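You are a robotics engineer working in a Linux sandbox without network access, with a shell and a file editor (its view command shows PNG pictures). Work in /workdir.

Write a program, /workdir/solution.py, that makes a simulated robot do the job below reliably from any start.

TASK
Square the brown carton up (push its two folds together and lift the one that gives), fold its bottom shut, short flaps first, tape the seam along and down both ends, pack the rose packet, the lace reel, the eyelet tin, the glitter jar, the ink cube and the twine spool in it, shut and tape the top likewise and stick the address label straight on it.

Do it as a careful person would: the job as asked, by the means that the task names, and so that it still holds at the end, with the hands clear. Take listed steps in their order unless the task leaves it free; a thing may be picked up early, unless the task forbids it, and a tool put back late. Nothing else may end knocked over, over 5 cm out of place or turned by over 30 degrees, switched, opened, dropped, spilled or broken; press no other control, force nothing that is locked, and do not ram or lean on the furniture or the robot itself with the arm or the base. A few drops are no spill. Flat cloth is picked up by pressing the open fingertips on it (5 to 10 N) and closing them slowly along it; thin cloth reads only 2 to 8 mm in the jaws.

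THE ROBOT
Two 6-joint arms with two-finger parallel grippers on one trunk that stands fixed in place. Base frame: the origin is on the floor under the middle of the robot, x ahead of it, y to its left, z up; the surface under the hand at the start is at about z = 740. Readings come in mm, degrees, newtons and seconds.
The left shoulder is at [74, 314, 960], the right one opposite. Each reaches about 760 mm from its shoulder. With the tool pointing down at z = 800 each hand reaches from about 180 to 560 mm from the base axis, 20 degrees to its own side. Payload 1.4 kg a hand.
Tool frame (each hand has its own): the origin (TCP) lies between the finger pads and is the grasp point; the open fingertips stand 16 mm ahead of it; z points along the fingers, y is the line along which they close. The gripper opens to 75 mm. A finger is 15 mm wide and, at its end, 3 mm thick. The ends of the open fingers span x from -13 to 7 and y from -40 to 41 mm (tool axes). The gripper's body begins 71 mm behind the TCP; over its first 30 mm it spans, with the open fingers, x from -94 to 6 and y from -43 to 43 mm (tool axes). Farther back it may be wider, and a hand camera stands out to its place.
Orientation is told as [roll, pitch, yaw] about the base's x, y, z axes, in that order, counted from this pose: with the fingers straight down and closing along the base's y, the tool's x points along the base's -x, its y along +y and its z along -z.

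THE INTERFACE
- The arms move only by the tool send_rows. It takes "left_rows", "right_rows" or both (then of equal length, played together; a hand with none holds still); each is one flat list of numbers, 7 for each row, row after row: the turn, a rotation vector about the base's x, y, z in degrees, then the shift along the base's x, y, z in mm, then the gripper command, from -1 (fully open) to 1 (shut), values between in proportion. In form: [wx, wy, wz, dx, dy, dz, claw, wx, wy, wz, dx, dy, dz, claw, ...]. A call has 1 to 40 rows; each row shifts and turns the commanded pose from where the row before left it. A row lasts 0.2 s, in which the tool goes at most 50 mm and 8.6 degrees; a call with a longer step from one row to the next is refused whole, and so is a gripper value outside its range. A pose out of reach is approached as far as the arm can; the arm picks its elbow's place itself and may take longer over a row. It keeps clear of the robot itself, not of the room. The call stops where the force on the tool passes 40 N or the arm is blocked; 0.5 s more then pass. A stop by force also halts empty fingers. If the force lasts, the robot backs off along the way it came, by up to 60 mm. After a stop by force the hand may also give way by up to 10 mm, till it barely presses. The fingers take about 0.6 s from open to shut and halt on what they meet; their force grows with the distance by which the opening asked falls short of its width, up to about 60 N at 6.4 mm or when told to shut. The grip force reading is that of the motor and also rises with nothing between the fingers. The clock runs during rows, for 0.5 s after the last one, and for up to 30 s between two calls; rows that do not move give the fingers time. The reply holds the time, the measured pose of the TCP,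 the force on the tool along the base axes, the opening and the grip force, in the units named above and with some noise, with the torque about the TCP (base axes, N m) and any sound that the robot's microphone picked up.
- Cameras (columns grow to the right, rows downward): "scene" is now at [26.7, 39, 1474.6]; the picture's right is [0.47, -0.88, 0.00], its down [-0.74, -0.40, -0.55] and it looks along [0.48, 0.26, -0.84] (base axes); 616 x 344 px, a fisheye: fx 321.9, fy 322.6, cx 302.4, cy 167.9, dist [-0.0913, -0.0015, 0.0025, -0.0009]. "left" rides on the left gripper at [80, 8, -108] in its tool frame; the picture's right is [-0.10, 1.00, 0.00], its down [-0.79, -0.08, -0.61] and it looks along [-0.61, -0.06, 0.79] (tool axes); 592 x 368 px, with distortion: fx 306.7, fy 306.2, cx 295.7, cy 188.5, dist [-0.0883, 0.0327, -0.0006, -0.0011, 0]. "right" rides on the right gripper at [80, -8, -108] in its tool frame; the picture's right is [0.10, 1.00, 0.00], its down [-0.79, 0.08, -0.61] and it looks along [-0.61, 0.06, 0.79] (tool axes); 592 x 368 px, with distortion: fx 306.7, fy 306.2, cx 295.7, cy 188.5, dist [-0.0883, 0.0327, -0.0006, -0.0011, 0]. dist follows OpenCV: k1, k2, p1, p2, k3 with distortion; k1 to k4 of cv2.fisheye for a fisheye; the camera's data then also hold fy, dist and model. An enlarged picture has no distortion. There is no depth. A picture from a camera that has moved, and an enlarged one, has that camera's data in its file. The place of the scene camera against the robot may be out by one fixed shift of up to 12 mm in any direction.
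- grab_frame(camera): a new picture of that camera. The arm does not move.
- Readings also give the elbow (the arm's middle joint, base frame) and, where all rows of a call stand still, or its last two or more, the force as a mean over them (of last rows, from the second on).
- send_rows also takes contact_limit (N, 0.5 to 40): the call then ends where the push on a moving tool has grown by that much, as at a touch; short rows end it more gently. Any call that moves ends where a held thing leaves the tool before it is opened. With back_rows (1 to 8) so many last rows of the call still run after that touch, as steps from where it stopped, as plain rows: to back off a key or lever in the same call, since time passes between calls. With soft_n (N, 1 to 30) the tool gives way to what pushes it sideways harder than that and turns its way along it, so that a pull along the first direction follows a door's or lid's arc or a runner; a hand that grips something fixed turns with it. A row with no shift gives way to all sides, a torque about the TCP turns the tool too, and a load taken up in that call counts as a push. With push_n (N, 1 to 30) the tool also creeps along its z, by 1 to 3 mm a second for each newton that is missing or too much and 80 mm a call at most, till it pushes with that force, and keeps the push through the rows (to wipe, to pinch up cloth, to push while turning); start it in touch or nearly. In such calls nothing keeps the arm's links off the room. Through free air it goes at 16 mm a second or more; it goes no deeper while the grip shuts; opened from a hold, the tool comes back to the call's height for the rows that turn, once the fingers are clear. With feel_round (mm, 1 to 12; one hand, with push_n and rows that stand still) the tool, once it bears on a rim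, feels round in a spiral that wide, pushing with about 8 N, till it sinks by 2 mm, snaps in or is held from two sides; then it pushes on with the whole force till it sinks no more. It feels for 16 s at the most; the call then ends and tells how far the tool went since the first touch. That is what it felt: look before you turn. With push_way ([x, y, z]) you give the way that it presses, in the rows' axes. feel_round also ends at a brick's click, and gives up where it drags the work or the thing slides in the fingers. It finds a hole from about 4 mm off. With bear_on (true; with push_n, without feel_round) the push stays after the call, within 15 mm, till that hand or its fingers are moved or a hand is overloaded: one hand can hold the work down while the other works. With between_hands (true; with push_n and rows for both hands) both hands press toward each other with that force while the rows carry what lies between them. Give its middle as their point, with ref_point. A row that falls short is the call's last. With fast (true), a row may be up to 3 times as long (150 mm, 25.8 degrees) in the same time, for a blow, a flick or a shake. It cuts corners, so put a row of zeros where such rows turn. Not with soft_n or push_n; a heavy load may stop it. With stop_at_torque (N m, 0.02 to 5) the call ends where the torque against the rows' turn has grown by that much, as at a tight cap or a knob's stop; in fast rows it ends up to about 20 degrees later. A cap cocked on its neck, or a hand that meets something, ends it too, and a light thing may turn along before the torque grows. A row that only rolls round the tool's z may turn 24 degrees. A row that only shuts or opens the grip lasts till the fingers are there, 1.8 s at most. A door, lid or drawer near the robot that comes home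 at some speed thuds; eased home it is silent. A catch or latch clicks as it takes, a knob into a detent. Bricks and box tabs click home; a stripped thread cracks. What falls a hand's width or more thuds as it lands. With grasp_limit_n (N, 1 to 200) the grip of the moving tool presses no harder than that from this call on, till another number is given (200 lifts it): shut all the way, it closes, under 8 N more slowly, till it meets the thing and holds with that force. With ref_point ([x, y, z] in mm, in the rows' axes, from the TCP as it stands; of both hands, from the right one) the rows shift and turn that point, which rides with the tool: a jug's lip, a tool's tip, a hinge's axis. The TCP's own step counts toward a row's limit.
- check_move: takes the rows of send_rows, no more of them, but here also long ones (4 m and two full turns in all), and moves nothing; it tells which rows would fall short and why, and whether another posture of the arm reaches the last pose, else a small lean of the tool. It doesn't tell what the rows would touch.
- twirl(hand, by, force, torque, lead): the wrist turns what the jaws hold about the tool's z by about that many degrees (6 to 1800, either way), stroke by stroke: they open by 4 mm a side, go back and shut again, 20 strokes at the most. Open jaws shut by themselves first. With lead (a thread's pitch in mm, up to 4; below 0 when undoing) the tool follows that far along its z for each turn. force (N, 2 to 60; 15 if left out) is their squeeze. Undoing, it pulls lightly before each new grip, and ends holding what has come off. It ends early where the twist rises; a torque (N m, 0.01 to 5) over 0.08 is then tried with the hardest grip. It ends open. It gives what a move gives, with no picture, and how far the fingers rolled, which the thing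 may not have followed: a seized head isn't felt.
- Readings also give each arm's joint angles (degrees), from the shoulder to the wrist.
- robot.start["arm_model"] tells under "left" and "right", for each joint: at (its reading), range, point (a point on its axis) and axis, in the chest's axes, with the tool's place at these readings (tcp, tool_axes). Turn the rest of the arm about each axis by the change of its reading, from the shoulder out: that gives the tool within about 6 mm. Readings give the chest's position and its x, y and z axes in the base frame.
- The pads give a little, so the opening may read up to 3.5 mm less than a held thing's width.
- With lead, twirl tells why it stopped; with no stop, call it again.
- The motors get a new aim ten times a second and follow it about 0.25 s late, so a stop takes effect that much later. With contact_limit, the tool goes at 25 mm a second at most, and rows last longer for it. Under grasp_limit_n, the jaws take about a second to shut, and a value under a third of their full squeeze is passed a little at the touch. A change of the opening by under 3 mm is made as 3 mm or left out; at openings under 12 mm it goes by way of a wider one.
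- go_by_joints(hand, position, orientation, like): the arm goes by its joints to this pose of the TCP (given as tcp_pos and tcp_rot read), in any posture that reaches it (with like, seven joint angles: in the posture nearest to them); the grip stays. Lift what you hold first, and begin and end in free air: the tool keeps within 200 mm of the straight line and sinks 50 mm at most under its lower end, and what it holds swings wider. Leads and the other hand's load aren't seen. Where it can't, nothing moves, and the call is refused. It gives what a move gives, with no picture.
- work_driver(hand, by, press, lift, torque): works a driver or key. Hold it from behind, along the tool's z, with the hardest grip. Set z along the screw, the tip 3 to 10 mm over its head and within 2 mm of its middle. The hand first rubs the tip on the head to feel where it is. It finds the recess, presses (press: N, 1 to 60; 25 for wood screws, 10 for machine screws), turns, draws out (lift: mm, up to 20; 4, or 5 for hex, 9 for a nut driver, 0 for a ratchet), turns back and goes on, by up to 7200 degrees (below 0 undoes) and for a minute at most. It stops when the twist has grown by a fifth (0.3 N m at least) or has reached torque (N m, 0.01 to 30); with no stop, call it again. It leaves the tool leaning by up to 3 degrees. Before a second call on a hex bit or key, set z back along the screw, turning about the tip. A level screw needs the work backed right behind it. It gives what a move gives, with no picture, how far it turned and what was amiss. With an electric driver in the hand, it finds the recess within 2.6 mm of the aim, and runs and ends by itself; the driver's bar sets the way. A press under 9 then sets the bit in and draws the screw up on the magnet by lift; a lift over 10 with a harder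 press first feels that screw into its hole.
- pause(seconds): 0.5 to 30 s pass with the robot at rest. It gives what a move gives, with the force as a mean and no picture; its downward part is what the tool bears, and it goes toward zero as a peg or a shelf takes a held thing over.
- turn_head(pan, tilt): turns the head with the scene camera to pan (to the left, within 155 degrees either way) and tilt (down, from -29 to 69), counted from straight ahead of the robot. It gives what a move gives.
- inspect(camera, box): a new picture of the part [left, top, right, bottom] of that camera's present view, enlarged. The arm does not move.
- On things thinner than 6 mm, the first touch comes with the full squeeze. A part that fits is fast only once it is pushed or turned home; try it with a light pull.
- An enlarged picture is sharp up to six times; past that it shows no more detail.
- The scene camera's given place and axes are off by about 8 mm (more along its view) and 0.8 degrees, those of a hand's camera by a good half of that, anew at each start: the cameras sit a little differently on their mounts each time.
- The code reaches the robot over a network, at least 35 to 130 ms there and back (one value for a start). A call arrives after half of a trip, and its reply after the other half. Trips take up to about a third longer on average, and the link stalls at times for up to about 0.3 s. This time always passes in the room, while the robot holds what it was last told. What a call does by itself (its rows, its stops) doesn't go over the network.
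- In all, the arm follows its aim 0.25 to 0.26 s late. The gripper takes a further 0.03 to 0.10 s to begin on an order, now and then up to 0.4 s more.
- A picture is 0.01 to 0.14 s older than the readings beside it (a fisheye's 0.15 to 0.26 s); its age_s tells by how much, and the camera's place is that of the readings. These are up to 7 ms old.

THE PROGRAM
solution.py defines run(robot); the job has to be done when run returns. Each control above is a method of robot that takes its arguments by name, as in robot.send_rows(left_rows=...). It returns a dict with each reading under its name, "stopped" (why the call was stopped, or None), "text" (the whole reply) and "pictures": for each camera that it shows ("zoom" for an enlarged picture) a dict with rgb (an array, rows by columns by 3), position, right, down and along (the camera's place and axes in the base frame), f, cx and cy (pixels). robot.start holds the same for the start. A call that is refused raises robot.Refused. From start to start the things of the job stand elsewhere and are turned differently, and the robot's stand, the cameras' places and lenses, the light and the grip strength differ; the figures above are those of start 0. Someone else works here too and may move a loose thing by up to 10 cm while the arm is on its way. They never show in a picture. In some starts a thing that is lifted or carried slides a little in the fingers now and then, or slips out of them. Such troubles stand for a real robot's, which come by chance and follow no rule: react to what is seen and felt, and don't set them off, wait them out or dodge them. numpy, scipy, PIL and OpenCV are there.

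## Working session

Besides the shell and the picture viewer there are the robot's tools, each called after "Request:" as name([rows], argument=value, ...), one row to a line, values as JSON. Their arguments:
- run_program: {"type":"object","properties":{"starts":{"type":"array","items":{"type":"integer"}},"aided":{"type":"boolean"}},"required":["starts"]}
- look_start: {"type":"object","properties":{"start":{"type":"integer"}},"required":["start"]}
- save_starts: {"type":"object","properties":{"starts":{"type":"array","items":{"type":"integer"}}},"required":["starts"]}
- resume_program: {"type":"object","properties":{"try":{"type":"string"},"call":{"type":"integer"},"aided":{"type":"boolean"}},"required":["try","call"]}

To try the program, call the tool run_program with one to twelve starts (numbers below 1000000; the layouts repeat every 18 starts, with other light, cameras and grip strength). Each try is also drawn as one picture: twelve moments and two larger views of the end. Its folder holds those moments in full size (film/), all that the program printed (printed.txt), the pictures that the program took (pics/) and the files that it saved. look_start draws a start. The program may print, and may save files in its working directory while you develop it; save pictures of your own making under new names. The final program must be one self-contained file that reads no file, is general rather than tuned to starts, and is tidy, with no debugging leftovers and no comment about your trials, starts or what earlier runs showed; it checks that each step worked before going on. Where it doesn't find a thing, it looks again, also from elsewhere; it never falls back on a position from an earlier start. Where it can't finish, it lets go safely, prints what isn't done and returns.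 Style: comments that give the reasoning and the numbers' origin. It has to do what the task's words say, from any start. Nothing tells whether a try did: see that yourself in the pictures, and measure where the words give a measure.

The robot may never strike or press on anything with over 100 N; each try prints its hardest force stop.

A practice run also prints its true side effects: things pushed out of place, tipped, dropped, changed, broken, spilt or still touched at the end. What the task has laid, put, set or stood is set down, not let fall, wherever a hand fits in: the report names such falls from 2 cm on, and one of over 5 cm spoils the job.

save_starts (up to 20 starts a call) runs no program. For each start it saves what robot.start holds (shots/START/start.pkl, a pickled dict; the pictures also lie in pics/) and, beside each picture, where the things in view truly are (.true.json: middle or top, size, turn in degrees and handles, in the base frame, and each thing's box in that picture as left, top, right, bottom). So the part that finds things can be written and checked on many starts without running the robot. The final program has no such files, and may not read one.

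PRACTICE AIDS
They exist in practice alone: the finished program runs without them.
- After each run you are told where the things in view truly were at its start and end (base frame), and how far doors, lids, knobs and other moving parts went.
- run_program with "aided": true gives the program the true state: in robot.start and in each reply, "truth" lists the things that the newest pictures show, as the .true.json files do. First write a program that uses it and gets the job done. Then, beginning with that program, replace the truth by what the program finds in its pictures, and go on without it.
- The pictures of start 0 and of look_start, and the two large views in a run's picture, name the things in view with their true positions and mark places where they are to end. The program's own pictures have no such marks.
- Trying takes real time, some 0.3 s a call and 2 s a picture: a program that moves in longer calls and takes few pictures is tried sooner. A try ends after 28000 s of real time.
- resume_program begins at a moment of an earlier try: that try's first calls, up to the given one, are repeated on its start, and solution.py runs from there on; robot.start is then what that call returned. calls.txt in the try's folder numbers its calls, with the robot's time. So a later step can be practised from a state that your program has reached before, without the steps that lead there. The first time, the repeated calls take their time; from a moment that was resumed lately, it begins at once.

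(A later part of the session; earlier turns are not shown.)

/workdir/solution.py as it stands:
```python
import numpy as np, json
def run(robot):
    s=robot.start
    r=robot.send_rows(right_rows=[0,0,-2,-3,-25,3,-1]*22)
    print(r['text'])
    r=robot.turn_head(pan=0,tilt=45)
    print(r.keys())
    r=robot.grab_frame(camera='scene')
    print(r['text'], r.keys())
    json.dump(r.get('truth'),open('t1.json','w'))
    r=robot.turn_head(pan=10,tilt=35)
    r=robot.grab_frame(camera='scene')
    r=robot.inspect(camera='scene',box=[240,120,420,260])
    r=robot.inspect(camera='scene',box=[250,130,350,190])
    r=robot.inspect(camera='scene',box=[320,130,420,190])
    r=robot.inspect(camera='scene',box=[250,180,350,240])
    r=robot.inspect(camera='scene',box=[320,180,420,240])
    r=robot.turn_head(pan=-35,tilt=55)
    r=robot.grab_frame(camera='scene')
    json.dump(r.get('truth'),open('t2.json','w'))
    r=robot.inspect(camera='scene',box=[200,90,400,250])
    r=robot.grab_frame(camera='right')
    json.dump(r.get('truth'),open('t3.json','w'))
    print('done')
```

View /workdir/runs/003_start0/pics/007_zoom.png

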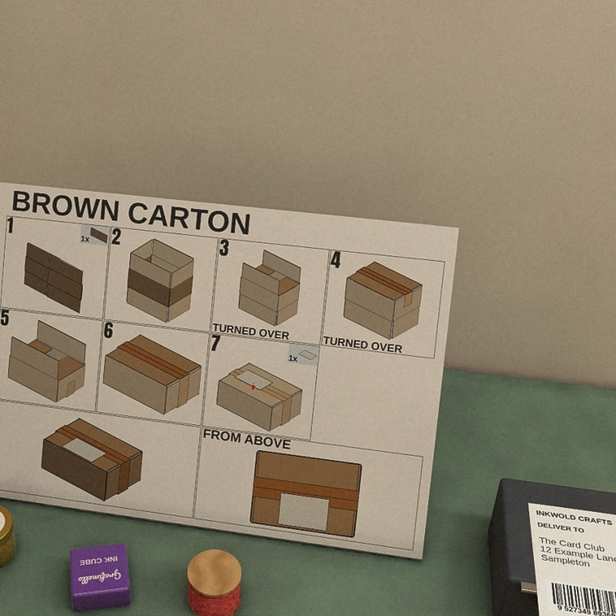

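View /workdir/runs/003_start0/pics/013_scene.png

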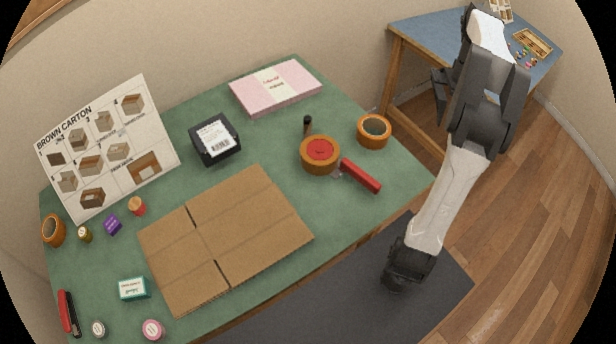

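View /workdir/runs/003_start0/film.png

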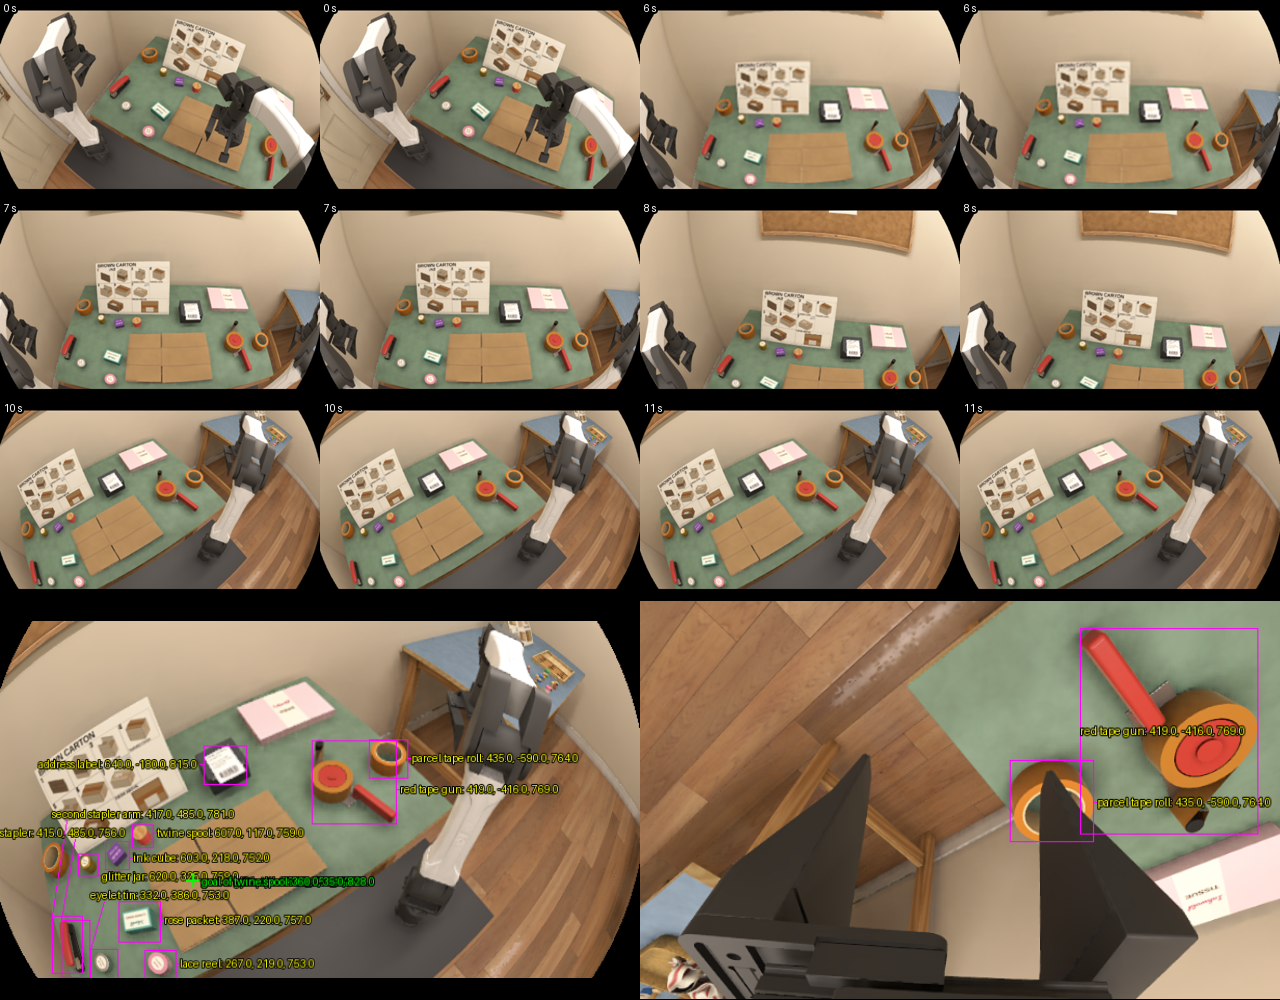

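```bash
cd /workdir; python3 -c "
from PIL import Image
ims=[Image.open(f'runs/003_start0/pics/{i:03d}_zoom.png') for i in (8,9,10,11,14)]
print([i.size for i in ims])
m=Image.new('RGB',(616*3,616*2))
for i,im in enumerate(ims): m.paste(im,((i%3)*616,(i//3)*616))
m.save('/tmp/a.png')
"; cat runs/003_start0/pics/014_zoom.json; python3 -c "
import json
for t in json.load(open('/workdir/runs/003_start0/t3.json')): print(t)"
```

```text
[(616, 616), (616, 616), (616, 616), (616, 616), (616, 616)]
{"position": [23.5, -48.9, 1477.2], "right": [-0.5749, -0.8182, 0.0], "down": [-0.6701, 0.4708, -0.5739], "along": [0.4696, -0.3299, -0.8189], "f": 922.0, "cx": 315.9, "cy": 301.0, "age_s": 0.192}{'name': 'brown carton', 'centre': [405.0, 35.0, 742.0], 'size': [240.0, 101.0, 4.0], 'yaw': -90.0, 'tilt': 0, 'foot_top_z': [740.0, 743.0]}
{'name': 'rose packet', 'centre': [387.0, 220.0, 757.0], 'size': [85.0, 52.0, 34.0], 'yaw': 75.0, 'tilt': 0, 'foot_top_z': [740.0, 774.0]}
{'name': 'brown carton inside', 'top': [360.0, 35.0, 828.0], 'size': [228.0, 158.0], 'yaw': -90.0}
{'name': 'lace reel', 'centre': [267.0, 219.0, 753.0], 'size': [54.0, 54.0, 26.0], 'yaw': 16.0, 'tilt': 0, 'foot_top_z': [740.0, 766.0]}
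{'name': 'eyelet tin', 'centre': [332.0, 386.0, 753.0], 'size': [52.0, 52.0, 26.0], 'yaw': 11.0, 'tilt': 0, 'foot_top_z': [740.0, 766.0]}
{'name': 'glitter jar', 'centre': [620.0, 325.0, 759.0], 'size': [45.0, 45.0, 39.0], 'yaw': 45.0, 'tilt': 0, 'foot_top_z': [740.0, 779.0]}
{'name': 'ink cube', 'centre': [603.0, 218.0, 752.0], 'size': [50.0, 50.0, 24.0], 'yaw': 109.0, 'tilt': 0, 'foot_top_z': [740.0, 764.0]}
{'name': 'twine spool', 'centre': [607.0, 117.0, 759.0], 'size': [46.0, 46.0, 38.0], 'yaw': -140.0, 'tilt': 0, 'foot_top_z': [740.0, 778.0]}
{'name': 'address label', 'centre': [640.0, -180.0, 815.0], 'size': [76.0, 114.0, 0.0], 'yaw': -90.0, 'tilt': 0, 'foot_top_z': [814.0, 816.0]}
{'name': 'second stapler arm', 'centre': [417.0, 485.0, 781.0], 'handles': [[375.0, 488.0, 796.0]], 'moves': 'turns', 'axis': [-0.09, -1.0, 0.0], 'pivot': [474.0, 480.0, 764.0], 'now': -0.0, 'shut_open': [0.0, 9.0]}
{'name': 'parcel tape roll', 'centre': [435.0, -590.0, 764.0], 'size': [104.0, 104.0, 48.0], 'yaw': -90.0, 'tilt': 0, 'foot_top_z': [740.0, 788.0]}
{'name': 'stapler', 'centre': [415.0, 485.0, 756.0], 'size': [150.0, 38.0, 32.0], 'yaw': -5.0, 'tilt': 0, 'foot_top_z': [740.0, 772.0]}
{'name': 'red tape gun', 'centre': [419.0, -416.0, 769.0], 'size': [307.0, 125.0, 58.0], 'yaw': 10.0, 'tilt': 0, 'foot_top_z': [740.0, 798.0], 'handles': [[330.0, -449.0, 769.0]]}
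```

View /tmp/a.png

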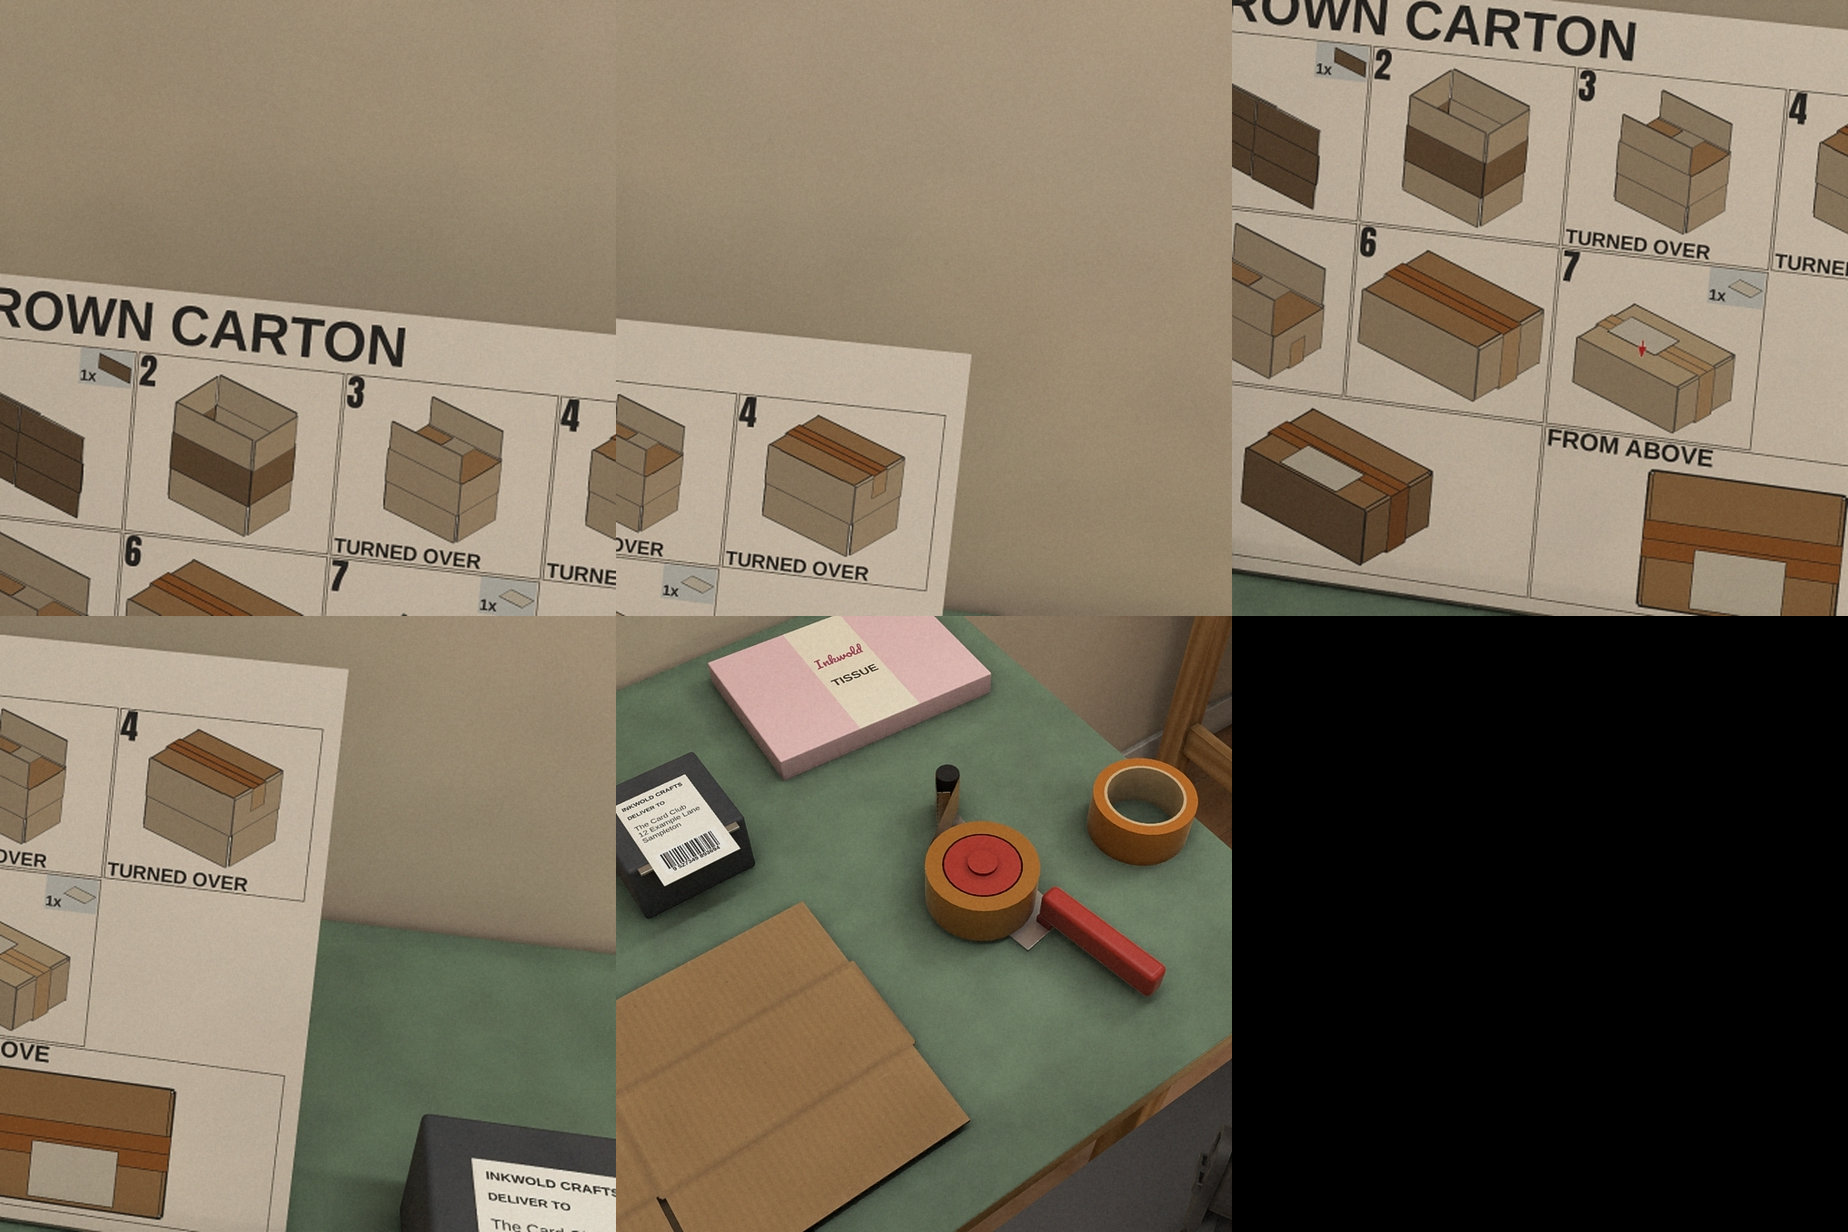

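```bash
mkdir -p /workdir/dev && cd /workdir/dev && python3 - <<'EOF'
import pickle, numpy as np
from scipy.spatial.transform import Rotation as Rot
np.set_printoptions(precision=2,suppress=True,linewidth=150)
for s in (0,5):
  d=pickle.load(open(f'../shots/{s}/start.pkl','rb'))
  for h in ('left','right'):
    m=d['arm_model'][h]
    # bring to zero config [0,0,0,90,0,90,0]
    P=np.array(m['point']);A=np.array(m['axis']);tcp=np.array(m['tcp']);R=np.array(m['tool_axes']).T
    q0=np.array([0,0,0,90,0,90,0.]);dq=q0-np.array(m['at'])
    for i in range(7):
        if i==2: continue
        r=Rot.from_rotvec(A[i]/np.linalg.norm(A[i])*np.radians(dq[i])).as_matrix()
        p=P[i].copy()
        P[i+1:]=(P[i+1:]-p)@r.T+p;A[i+1:]=A[i+1:]@r.T;tcp=r@(tcp-p)+p;R=r@R
    print(h);print(np.c_[P,A]);print(tcp);print(R); print(m['range'])
EOF
```

```text
left
[[ 60.   300.   -40.9    0.     0.    -1.  ]
 [ 80.01 299.93   0.     0.     1.     0.  ]
 [ 80.01 299.93   0.     0.     0.     0.  ]
 [ 80.03 300.01 264.     0.     1.     0.  ]
 [325.04 299.89 323.91   0.     1.     0.  ]
 [399.04 299.96 363.46   0.    -0.     1.  ]
 [434.34 299.94 323.88  -1.     0.     0.  ]]
[565.27 299.93 279.84]
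[[-0.  0.  1.]
 [-0.  1. -0.]
 [-1. -0. -0.]]
[[-148.0, 173.0], [-88.0, 118.0], [0.0, 0.0], [2.0, 175.0], [-88.0, 88.0], [2.0, 178.0], [-118.0, 118.0]]
right
[[  60.   -300.    -40.9     0.      0.      1.  ]
 [  80.01 -300.03   -0.      0.      1.      0.  ]
 [  80.01 -300.03   -0.      0.      0.      0.  ]
 [  80.01 -299.95  263.96    0.      1.      0.  ]
 [ 324.94 -299.97  324.01    0.      1.      0.  ]
 [ 398.98 -299.97  363.56   -0.      0.     -1.  ]
 [ 434.24 -299.98  324.05    1.      0.     -0.  ]]
[ 565.24 -299.96  280.05]
[[-0. -0.  1.]
 [ 0.  1.  0.]
 [-1.  0. -0.]]
[[-148.0, 173.0], [-88.0, 118.0], [0.0, 0.0], [2.0, 175.0], [-88.0, 88.0], [2.0, 178.0], [-118.0, 118.0]]
left
[[ 60.   300.   -40.9    0.     0.    -1.  ]
 [ 79.97 299.98   0.    -0.     1.     0.  ]
 [ 79.97 299.98   0.     0.     0.     0.  ]
 [ 80.05 300.   264.03  -0.     1.    -0.  ]
 [325.02 300.01 324.02  -0.     1.    -0.  ]
 [399.02 300.02 363.49   0.     0.     1.  ]
 [434.33 300.   324.03  -1.    -0.     0.  ]]
[565.37 300.01 279.93]
[[-0. -0.  1.]
 [-0.  1.  0.]
 [-1. -0. -0.]]
[[-148.0, 173.0], [-88.0, 118.0], [0.0, 0.0], [2.0, 175.0], [-88.0, 88.0], [2.0, 178.0], [-118.0, 118.0]]
right
[[  60.   -300.    -40.9     0.      0.      1.  ]
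 [  79.98 -299.98    0.     -0.      1.      0.  ]
 [  79.98 -299.98    0.      0.      0.      0.  ]
 [  79.95 -299.98  263.95   -0.      1.     -0.  ]
 [ 324.98 -299.94  324.04   -0.      1.     -0.  ]
 [ 399.02 -299.98  363.53    0.      0.     -1.  ]
 [ 434.28 -299.98  324.08    1.      0.     -0.  ]]
[ 565.33 -300.    280.02]
[[-0. -0.  1.]
 [-0.  1.  0.]
 [-1. -0. -0.]]
[[-148.0, 173.0], [-88.0, 118.0], [0.0, 0.0], [2.0, 175.0], [-88.0, 88.0], [2.0, 178.0], [-118.0, 118.0]]
```

```bash
cd /workdir/dev && cat > base.py <<'EOF'
import numpy as np, json, pickle, cv2, time
from scipy.spatial.transform import Rotation as Rot
np.set_printoptions(precision=1,suppress=True,linewidth=170)
A=lambda *v: np.array(v,float)
EX,EY,EZ=np.eye(3)
DOWN=np.diag([-1.,1,-1])
def rot(axis,deg):
    axis=np.asarray(axis,float); return Rot.from_rotvec(axis/np.linalg.norm(axis)*np.radians(deg)).as_matrix()
def rvec(R): return np.degrees(Rot.from_matrix(R).as_rotvec())
def from_rvec(v): return Rot.from_rotvec(np.radians(v)).as_matrix()
def rpy(r,p,y): return Rot.from_euler('xyz',[r,p,y],degrees=True).as_matrix()@DOWN
def to_rpy(R): return Rot.from_matrix(R@DOWN).as_euler('xyz',degrees=True)
def unit(v): v=np.asarray(v,float); return v/np.linalg.norm(v)
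def frame(z,x=None,y=None):
    z=unit(z)
    if x is not None:
        x=unit(x-np.dot(x,z)*z); y=np.cross(z,x)
    else:
        y=unit(y-np.dot(y,z)*z); x=np.cross(y,z)
    return np.c_[x,y,z]
SIDE={'left':1,'right':-1}
LO=A(-148,-88,2,-88,2,-118); HI=A(173,118,175,88,178,118)
Q0=A(0,0,90,0,90,0)
TOOL0=np.array([[0,0,1.],[0,1,0],[-1,0,0]])
def chain(h,q):
    s=SIDE[h]
    P=np.array([[60,300*s,919],[80,300*s,960],[80,300*s,1224],[325,300*s,1284],[399,300*s,1284],[434,300*s,1284],[565.3,300*s,1240]],float)
    X=np.array([[0,0,-s],[0,1,0],[0,1,0],[0,1,0],[0,0,s],[-s,0,0]],float)
    R=np.eye(3); p=P[0]; pts=[];axes=[];Rs=[]
    for i in range(6):
        pts.append(p); axes.append(R@X[i])
        R=R@rot(X[i],q[i]-Q0[i]); Rs.append(R); p=p+R@(P[i+1]-P[i])
    return p,R@TOOL0,np.array(pts),np.array(axes),Rs
def fk(h,q): return chain(h,q)[:2]
def ik(h,p,R):
    s=SIDE[h]
    W=p-166.3*R[:,2]-44*R[:,0]-A(60,300*s,960)
    a=np.arctan2(W[1],W[0]); Rz=rot(EZ,np.degrees(a)); z=Rz.T@R[:,2]
    psi=np.arcsin(np.clip(z[1],-1,1)); phi=np.arctan2(-z[2],z[0])
    if phi<-np.pi/2: phi+=2*np.pi
    u=np.hypot(W[0],W[1])-20-74*np.cos(phi); v=W[2]+74*np.sin(phi)
    l1,l2=264.,np.hypot(245,60); b=np.arctan2(60,245)
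    c=(u*u+v*v-l1*l1-l2*l2)/(2*l1*l2)
    e=np.arccos(np.clip(c,-1,1))
    q2=np.arctan2(u,v)-np.arctan2(l2*np.sin(e),l1+l2*np.cos(e)); q3=e+b
    q4=phi-q2-(q3-np.pi/2)
    M=(Rz@rot(EY,np.degrees(phi))@rot(EZ,np.degrees(psi))).T@R@TOOL0.T
    q6=np.arctan2(M[2,1],M[1,1])
    q=np.degrees(A(-s*a,q2,q3,q4,np.pi/2+s*psi,-s*q6))
    margin=min((q-LO).min(),(HI-q).min(),(l1+l2-np.hypot(u,v))*0.5)
    return q,margin
def six(j): j=np.array(j,float); return np.delete(j,2)

class Bot:
    def __init__(s,robot):
        s.r=robot; s.last=robot.start; s.truth=robot.start.get('truth')
        s.cmd={h:s.pose(h) for h in SIDE}
        s.claw={h:(1-2*s.last[h+'_gripper_width']/75) for h in SIDE}
        for h in SIDE:
            if s.last[h+'_grasp_force']>3: s.claw[h]=1.
            s.claw[h]=float(np.clip(s.claw[h],-1,1))
        s.log=[]
    def pose(s,h): return np.array(s.last[h+'_tcp_pos']),rpy(*s.last[h+'_tcp_rot'])
    def q(s,h): return six(s.last[h+'_joint angles'])
    def take(s,r):
        if 'clock' in r: s.last=r
        if r.get('truth'): s.truth=r['truth']
        return r
    def T(s,name):
        for t in s.truth:
            if t['name']==name: return t
    def show(s,tag='',hands=SIDE):
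        for h in hands:
            p,R=s.pose(h)
            print(tag,'t%.0f'%s.last['clock'],h[0],p,to_rpy(R),'err',p-s.cmd[h][0],rvec(R@s.cmd[h][1].T),'F',s.last[h+'_wrist_force'],'w',s.last[h+'_gripper_width'],s.last[h+'_grasp_force'],s.last['stopped'] or '')
    def play(s,paths,**kw):
        "paths: hand -> list of (p,R,claw)"
        n=max(len(v) for v in paths.values())
        for i0 in range(0,n,40):
            args={}
            for h,v in paths.items():
                v=v+[v[-1]]*(n-len(v)); rows=[]; p0,R0=s.cmd[h]
                for p,R,c in v[i0:i0+40]:
                    rows+=[*rvec(R@R0.T),*(p-p0),c]; p0,R0=p,R
                args[h+'_rows']=[round(float(x),3) for x in rows]; s.cmd[h]=(p0,R0); s.claw[h]=c
            r=s.take(s.r.send_rows(**args,**kw))
            for l in r['text'].split('\n'):
                if 'out of reach' in l or 'sound' in l or 'heard' in l: print('  !',l[:200])
            if r['stopped']:
                print('  stopped:',r['stopped'])
                for h in paths: s.cmd[h]=s.pose(h)
                return False
        return True
    def line(s,h,p=None,R=None,claw=None,step=30,turn=6,start=None,n=None):
        p0,R0=start or s.cmd[h]
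        p=p0 if p is None else np.array(p,float); R=R0 if R is None else R
        claw=s.claw[h] if claw is None else claw
        v=rvec(R@R0.T); n=n or int(max(1,np.ceil(np.linalg.norm(p-p0)/step),np.ceil(np.linalg.norm(v)/turn)))
        return [(p0+(p-p0)*t,from_rvec(v*t)@R0,claw) for t in np.arange(1,n+1)/n]
    def swing(s,h,p,R,claw=None,step=35,turn=7):
        q0,_=ik(h,*s.cmd[h]); q1,m=ik(h,np.array(p,float),R)
        if m<0: print('  unreachable',h,p,q1,m)
        claw=s.claw[h] if claw is None else claw
        P=[fk(h,q0+(q1-q0)*t) for t in np.linspace(0,1,11)]
        n=int(max(1,np.ceil(10*max(max(np.linalg.norm(a[0]-b[0])/step,np.linalg.norm(rvec(a[1]@b[1].T))/turn) for a,b in zip(P,P[1:])))))
        return [(*fk(h,q0+(q1-q0)*t),claw) for t in np.arange(1,n+1)/n]
    def go(s,h,p=None,R=None,claw=None,step=30,turn=6,**kw): return s.play({h:s.line(h,p,R,claw,step,turn)},**kw)
    def jgo(s,h,p,R,claw=None,**kw): return s.play({h:s.swing(h,p,R,claw)},**kw)
    def by(s,h,d,**kw): return s.go(h,s.cmd[h][0]+np.array(d,float),**kw)
    def grip(s,h,c,n=4,**kw): return s.play({h:[(*s.cmd[h],c)]*n},**kw)
    def pic(s,cam,box=None,tag=None):
        r=s.take(s.r.inspect(camera=cam,box=[int(b) for b in box]) if box is not None else s.r.grab_frame(camera=cam))
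        p=r['pictures']['zoom' if box is not None else cam]
        s.log.append(dict(cam=cam,tag=tag,pic=p,q={h:s.q(h) for h in SIDE},truth=r.get('truth'),last={k:v for k,v in s.last.items() if k not in('pictures','truth','text')}))
        if tag: cv2.imwrite(tag+'.png',p['rgb'][...,::-1])
        return p
    def save(s,name='log.pkl'): pickle.dump(s.log,open(name,'wb'))
    def head(s,pan,tilt): s.take(s.r.turn_head(pan=pan,tilt=tilt))
    def zoom(s,P,size,cam='scene',tag=None,ref=None):
        c=ref or s.pic(cam); P=np.array(P,float); u=project(c,P[None])[0]; w=size/2*c['f']/np.linalg.norm(P-c['position'])
        H,W=c['rgb'].shape[:2]
        return s.pic(cam,[max(0,u[0]-w),max(0,u[1]-w),min(W,u[0]+w),min(H,u[1]+w)],tag)
def project(c,P):
    X=(np.asarray(P,float)-c['position'])@np.c_[c['right'],c['down'],c['along']]
    x=X[...,0]/X[...,2];y=X[...,1]/X[...,2]; r2=x*x+y*y
    if c.get('model')=='fisheye':
        k=c['dist'];r=np.sqrt(r2)+1e-12;t=np.arctan(r);g=t*(1+k[0]*t**2+k[1]*t**4+k[2]*t**6+k[3]*t**8)/r;x,y=x*g,y*g
    elif 'dist' in c:
        k=c['dist'];g=1+k[0]*r2+k[1]*r2**2+k[4]*r2**3
        x,y=x*g+2*k[2]*x*y+k[3]*(r2+2*x*x),y*g+k[2]*(r2+2*y*y)+2*k[3]*x*y
    return np.stack([c['cx']+c['f']*x,c['cy']+c.get('fy',c['f'])*y],-1)
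def normed(c,uv):
    uv=np.asarray(uv,float).reshape(-1,1,2)
    K=np.array([[c['f'],0,c['cx']],[0,c.get('fy',c['f']),c['cy']],[0,0,1]])
    if c.get('model')=='fisheye': n=cv2.fisheye.undistortPoints(uv,K,np.array(c['dist'],float))
    else: n=cv2.undistortPointsIter(uv,K,np.array(c.get('dist',[0]*5),float),None,None,(3,30,1e-9))
    return n.reshape(-1,2)
def rays(c,uv):
    n=normed(c,uv); return np.c_[n,np.ones(len(n))]@np.array([c['right'],c['down'],c['along']])
def on_plane(c,uv,z):
    d=rays(c,uv); return c['position']+d*((z-c['position'][2])/d[:,2])[:,None]
def look_pose(h,cam_pos,target,up=EZ,roll=0):
    s=SIDE[h]
    C=np.array([[-.1*s,1,0],[-.79,-.08*s,-.61],[-.61,-.06*s,.79]]).T
    U,_,V=np.linalg.svd(C);C=U@V
    al=unit(np.array(target,float)-cam_pos)
    out=unit(A(cam_pos[0]-60,cam_pos[1]-300*s,0))
    dn=unit(out+EZ*1.0-np.dot(out+EZ*1.0,al)*al); dn=rot(al,roll)@dn
    R=np.c_[np.cross(dn,al),dn,al]@C.T
    return np.array(cam_pos,float)-R@A(80,8*s,-108),R
EOF
cat > mk.sh <<'EOF'
#!/bin/bash
# usage: mk.sh file... : joins the base and the given parts into solution.py
cd /workdir/dev; cat base.py "$@" > ../solution.py; python3 -m py_compile ../solution.py
EOF
chmod +x mk.sh
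python3 - <<'EOF'
from base import *
for s in (0,5,7):
  d=pickle.load(open(f'../shots/{s}/start.pkl','rb'))
  for h in SIDE:
    q=six(d[h+'_joint angles']);p,R=fk(h,q)
    print(p-d[h+'_tcp_pos'],to_rpy(R)-d[h+'_tcp_rot'],ik(h,p,R)[0]-q)
rng=np.random.default_rng(0)
for h in SIDE:
  e=[]
  for i in range(500):
    q=rng.uniform([-100,0,30,-80,10,-110],[100,80,150,80,170,110]); e.append(abs(ik(h,*fk(h,q))[0]-q).max())
  print(np.percentile(e,[50,90,95,99]))
# reach maps: tool pitched outwards by t degrees
for t in (0,20,45,70,90):
  print('tilt',t)
  for z in (760,850,950,1050,1150):
    ok=[r for r in range(0,800,10) if ik('right',A(60+r,-300,z),rot(EY,-t)@DOWN)[1]>0]
    print('  z',z,(min(ok),max(ok)) if ok else None,end='')
  print()
EOF
```

```text
[-0.4 -0.1 -0.4] [-0.   0.1  0. ] [ 0.  0.  0. -0.  0. -0.]
[ 0.2  0.2 -0.1] [ 0. -0. -0.] [-0.  0. -0.  0.  0.  0.]
[ 0.  -0.2  0.3] [-0.  -0.1 -0. ] [ 0.  0.  0. -0.  0.  0.]
[ 0.2  0.1 -0. ] [0. 0. 0.] [ 0. -0.  0.  0.  0. -0.]
[ 0.1 -0.1  0.2] [-0.  -0.1 -0. ] [ 0.  0. -0.  0.  0.  0.]
[-0.1 -0.   0.3] [-0.1 -0.1 -0.1] [ 0.  0.  0.  0.  0. -0.]
[  0.   0.   0. 360.]
[0. 0. 0. 0.]
tilt 0
  z 760 (60, 490)  z 850 (0, 470)  z 950 (30, 410)  z 1050 None  z 1150 None
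tilt 20
  z 760 (140, 570)  z 850 (20, 560)  z 950 (40, 520)  z 1050 (110, 440)  z 1150 None
tilt 45
  z 760 (250, 670)  z 850 (140, 660)  z 950 (90, 630)  z 1050 (90, 580)  z 1150 (110, 490)
tilt 70
  z 760 (410, 740)  z 850 (320, 740)  z 950 (200, 730)  z 1050 (150, 700)  z 1150 (150, 640)
tilt 90
  z 760 (580, 750)  z 850 (530, 770)  z 950 (340, 770)  z 1050 (220, 750)  z 1150 (170, 720)
```

```bash
cd /workdir/dev && cat > e1.py <<'EOF'
PARK={h:fk(h,A(-65,0,85,80,90,0)) for h in SIDE}
def run(robot):
    b=Bot(robot)
    b.play({h:b.swing(h,*PARK[h]) for h in SIDE}); b.show('park')
    b.head(0,55); c=b.pic('scene',tag='scene')
    for x in (100,230,360):
        for y in (60,170):
            b.pic('scene',[x,y,x+150,y+150])
    rng=np.random.default_rng(1)
    for h in SIDE:
        n=0
        while n<14:
            s=SIDE[h]
            tgt=A(rng.uniform(400,650),rng.uniform(-200,250),750)
            cam=A(rng.uniform(180,480),s*rng.uniform(-50,400),rng.uniform(980,1130))
            p,R=look_pose(h,cam,tgt,roll=rng.uniform(-50,50))
            q,m=ik(h,p,R)
            if m<5 or p[2]<880 or p[0]>560: continue
            try: b.jgo(h,p,R)
            except robot.Refused as e: print(e); continue
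            b.show('cal',[h]); b.pic(h,tag=f'{h}{n}'); n+=1
        b.jgo(h,*PARK[h])
    # gun
    g=A(430,-416,769)
    for i,cam in enumerate([A(330,-416,990),A(430,-300,960),A(400,-520,960),A(500,-330,950)]):
        p,R=look_pose('right',cam,g+A(40,0,0)); q,m=ik('right',p,R); print(p,q,m)
        if m<0: continue
        b.jgo('right',p,R); c=b.pic('right',tag=f'gun{i}'); b.zoom(g+A(100,10,0),160,'right',f'gunz{i}',c)
    b.jgo('right',*PARK['right'])
    b.head(-35,50); c=b.pic('scene'); b.zoom(g+A(110,10,0),150,'scene','gunz5',c); b.zoom(g+A(-40,10,0),150,'scene','gunz6',c)
    b.zoom(A(620,-180,810),170,'scene','label',c)
    b.save()
    print('-'*10)
EOF
./mk.sh e1.py
```

```text
(no output)
```

Request:
run_program(starts=[0], aided=true)

```text
start 0: the program ran to its end; ended at 92 s after 76 calls; force stops 0; side effects: none; picture: runs/004_start0/film.png
truly, at the start (base frame, mm): brown carton middle [405.0, 35.0, 742.0], turned -90.0 degrees; rose packet middle [387.0, 220.0, 757.0], turned 75.0 degrees; brown carton inside top [360.0, 35.0, 828.0], turned -90.0 degrees; lace reel middle [267.0, 219.0, 753.0], turned 16.0 degrees; eyelet tin middle [332.0, 386.0, 753.0], turned 11.0 degrees; glitter jar middle [620.0, 325.0, 759.0], turned 45.0 degrees; ink cube middle [603.0, 218.0, 752.0], turned 109.0 degrees; twine spool middle [607.0, 117.0, 759.0], turned -140.0 degrees; address label middle [640.0, -180.0, 815.0], turned -90.0 degrees; brown carton back bottom flap middle [311.0, -135.0, 752.0], turned to 0.0 degrees (shut 90.0, open 0.0); brown carton front bottom flap middle [311.0, 35.0, 742.0], turned to 0.0 degrees (shut 90.0, open 0.0); brown carton left bottom flap middle [315.0, 70.0, 749.0], turned to 0.0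 degrees (shut 90.0, open 0.0); brown carton back wall middle [405.0, -135.0, 752.0], turned to 178.0 degrees (shut 90.0, open 0.0); brown carton left wall middle [405.0, 70.0, 749.0], turned to 2.0 degrees (shut 90.0, open 0.0); brown carton back top flap middle [499.0, -135.0, 752.0], turned to 0.0 degrees (shut 90.0, open 0.0); second stapler arm middle [417.0, 485.0, 781.0], turned to -0.0 degrees (shut 0.0, open 9.0)
truly, at the end (base frame, mm): brown carton middle [405.0, 35.0, 742.0], turned -90.0 degrees; rose packet middle [387.0, 220.0, 757.0], turned 75.0 degrees; brown carton inside top [360.0, 35.0, 828.0], turned -90.0 degrees; lace reel middle [267.0, 219.0, 753.0], turned 16.0 degrees; eyelet tin middle [332.0, 386.0, 753.0], turned 11.0 degrees; glitter jar middle [620.0, 325.0, 759.0], turned 45.0 degrees; ink cube middle [603.0, 218.0, 752.0], turned 109.0 degrees; twine spool middle [607.0, 117.0, 759.0], turned -140.0 degrees; address label middle [640.0, -180.0, 815.0], turned -90.0 degrees; second stapler arm middle [417.0, 485.0, 781.0], turned to -0.0 degrees (shut 0.0, open 9.0); parcel tape roll middle [435.0, -590.0, 764.0], turned -90.0 degrees; stapler middle [415.0, 485.0, 756.0], turned -5.0 degrees; red tape gun middle [419.0, -416.0, 769.0], turned 10.0 degrees
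truly, parts that move: brown carton back bottom flap turns from 90 (shut) to 0 (open) degrees: 0 at the start, 0 to 0 on the way, 0 at the end; brown carton front bottom flap turns from 90 (shut) to 0 (open) degrees: 0 at the start, 0 to 0 on the way, 0 at the end; brown carton left bottom flap turns from 90 (shut) to 0 (open) degrees: 0 at the start, 0 to 0 on the way, 0 at the end; brown carton back wall turns from 90 (shut) to 0 (open) degrees: 178 at the start, 178 to 178 on the way, 178 at the end; brown carton left wall turns from 90 (shut) to 0 (open) degrees: 2 at the start, 2 to 2 on the way, 2 at the end; brown carton back top flap turns from 90 (shut) to 0 (open) degrees: 0 at the start, 0 to 0 on the way, 0 at the end; second stapler arm turns from 0 (shut) to 9 (open) degrees: -0 at the start, -0 to -0 on the way, -0 at the end; brown carton left top flap turns from 90 (shut) to 0 (open) degrees: 0 at the start, 0 to 0 on the way, 0 at the end
5.0 0.1 
cal t31 l [302.9 233.8 958.1] [  2.2 -17.  -58.5] err [ 0.3 -0.5 -0.2] [-0.2  0.2  0.3] F [1.0, 0.2, 1.4] w 75.0 0.0 
cal t34 l [ 265.3  133.5 1022.8] [ -5.3  -3.9 -13.9] err [-0.2 -0.5 -1.9] [-0.1  0.1 -0.1] F [-3.5, 1.8, -3.2] w 75.0 0.0 
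cal t36 l [326.1 268.4 924.9] [-51.3  -1.9   0.5] err [0.6 0.1 0.5] [0.3 0.  0.1] F [-0.5, -0.2, 1.6] w 75.0 0.2 
cal t40 l [285.8 149.5 941.9] [ 20.2  -6.5 -19.4] err [1.4 0.1 0. ] [-0.3  0.3 -0.1] F [-2.7, 2.3, -0.4] w 75.0 0.2 
cal t48 r [ 284.3 -186.7  939.6] [ -3.6 -16.2  53.9] err [-1.3 -1.2 -0.5] [-0.   0.3 -0. ] F [2.2, 0.6, 1.9] w 75.0 0.1 
cal t51 r [ 302.2 -163.3  933.3] [ 18.9  12.5 -13.7] err [0.1 0.6 0.5] [-0.  -0.3  0.2] F [-2.2, 0.3, -0.3] w 75.0 0.1 
cal t54 r [ 434.3 -234.2 1043.6] [ -3.3 -18.7  61.3] err [ 1.2 -1.6 -0.2] [ 0.1  0.1 -0. ] F [2.6, 0.0, 2.2] w 75.0 0.0 
cal t56 r [ 284.7 -161.   923.7] [-10.5  -9.   46.5] err [ 1.6 -2.1 -1.5] [0.2 0.1 0.2] F [2.5, 1.8, 0.1] w 75.0 0.1 
cal t58 r [313.1 -53.1 910.4] [-37.4 -11.1  70.4] err [-1.6  0.1  1.4] [ 0.4  0.  -0.2] F [-0.2, -0.9, 1.2] w 75.0 0.1 
cal t60 r [ 359.3 -250.2  943. ] [  0.9 -14.7  62.6] err [ 0.9  0.2 -0.6] [-0.   0.1 -0.2] F [-0.9, 0.1, -1.8] w 75.0 0.1 
cal t63 r [ 301.8 -333.4 1008.8] [ 17.7 -11.1   5.8] err [ 0.8 -0.3 -1. ] [-0.2 -0.1  0. ] F [0.4, -0.1, -0.8] w 75.0 0.0 
cal t65 r [ 326.2 -252.   954.8] [  4.9 -12.2  54.8] err [ 0.8 -0.7 -0.1] [ 0.2 -0.  -0.3] F [-2.1, -0.5, -0.2] w 75.0 0.1 
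cal t68 r [336.6  62.5 912.3] [ 12.7 -15.3  -4.1] err [ 0.7 -0.2  1. ] [0.  0.2 0.2] F [-4.5, -4.5, -0.7] w 75.0 0.1 
cal t70 r [ 342.3 -180.1  934.6] [  8.  -29.1  51.1] err [-0.7  0.6 -2. ] [-0.   0.4 -0.2] F [1.7, 0.1, 2.3] w 75.0 0.2 
cal t72 r [ 340.5 -151.3  956. ] [-11.5  -5.7  67. ] err [-0.3  1.3  0.2] [ 0.   0.1 -0.1] F [-2.5, -3.1, -1.9] w 75.0 0.1 
cal t75 r [ 354.4 -154.5  937.3] [30.5  8.4 19.2] err [ 0.6 -0.1 -0.2] [-0.  -0.  -0.1] F [-5.1, 0.3, -2.5] w 75.0 0.0 
cal t76 r [391.6 -94.9 883.4] [25.1 20.  -6.1] err [ 0.5 -0.4  1.3] [ 0.1 -0.1  0.2] F [-6.5, -1.4, -0.1] w 75.0 0.0 
cal t80 r [ 347.9 -145.3  924.3] [-8.1 -9.1 61.9] err [-0.2 -0.3  0.5] [0.  0.4 0. ] F [2.5, 1.7, 0.1] w 75.0 0.1 
[ 400.1 -415.3  875.1] [-22.   39.6  77.3  70.7  82.1  -3. ] 17.251216885104782
[ 451.6 -368.1  845.9] [ -6.4  74.3  24.7 104.2 106.3  32.6] -16.170629986660842
[ 439.  -458.3  846.9] [-25.7  82.5  13.8 115.   75.1 -29.4] -27.004645413585862
[ 478.1 -385.9  829.5] [-11.7  86.5  13.8 118.8  99.   37.8] -35.73844761674894
----------
```

```bash
cd /workdir/dev && cat > mont.py <<'EOF'
#!/usr/bin/env python3
import sys,glob
from PIL import Image, ImageDraw
cols=int(sys.argv[1]); w=int(sys.argv[2]); fs=sys.argv[3:]
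ims=[Image.open(f).convert('RGB') for f in fs]
ims=[i.resize((w,int(i.height*w/i.width)),Image.LANCZOS) for i in ims]
rows=[ims[i:i+cols] for i in range(0,len(ims),cols)]
m=Image.new('RGB',(w*min(cols,len(ims)),sum(max(i.height for i in r) for r in rows)));y=0;k=0
for r in rows:
    for j,i in enumerate(r):
        ImageDraw.Draw(i).text((3,3),fs[k].split('/')[-1][:-4],fill=(255,255,0));k+=1;m.paste(i,(j*w,y))
    y+=max(i.height for i in r)
m.save('/tmp/a.png')
EOF
chmod +x mont.py; cd ../runs/004_start0; ../../dev/mont.py 3 560 gunz0.png gunz5.png gunz6.png label.png gun0.png left3.png
```

```text
(no output)
```

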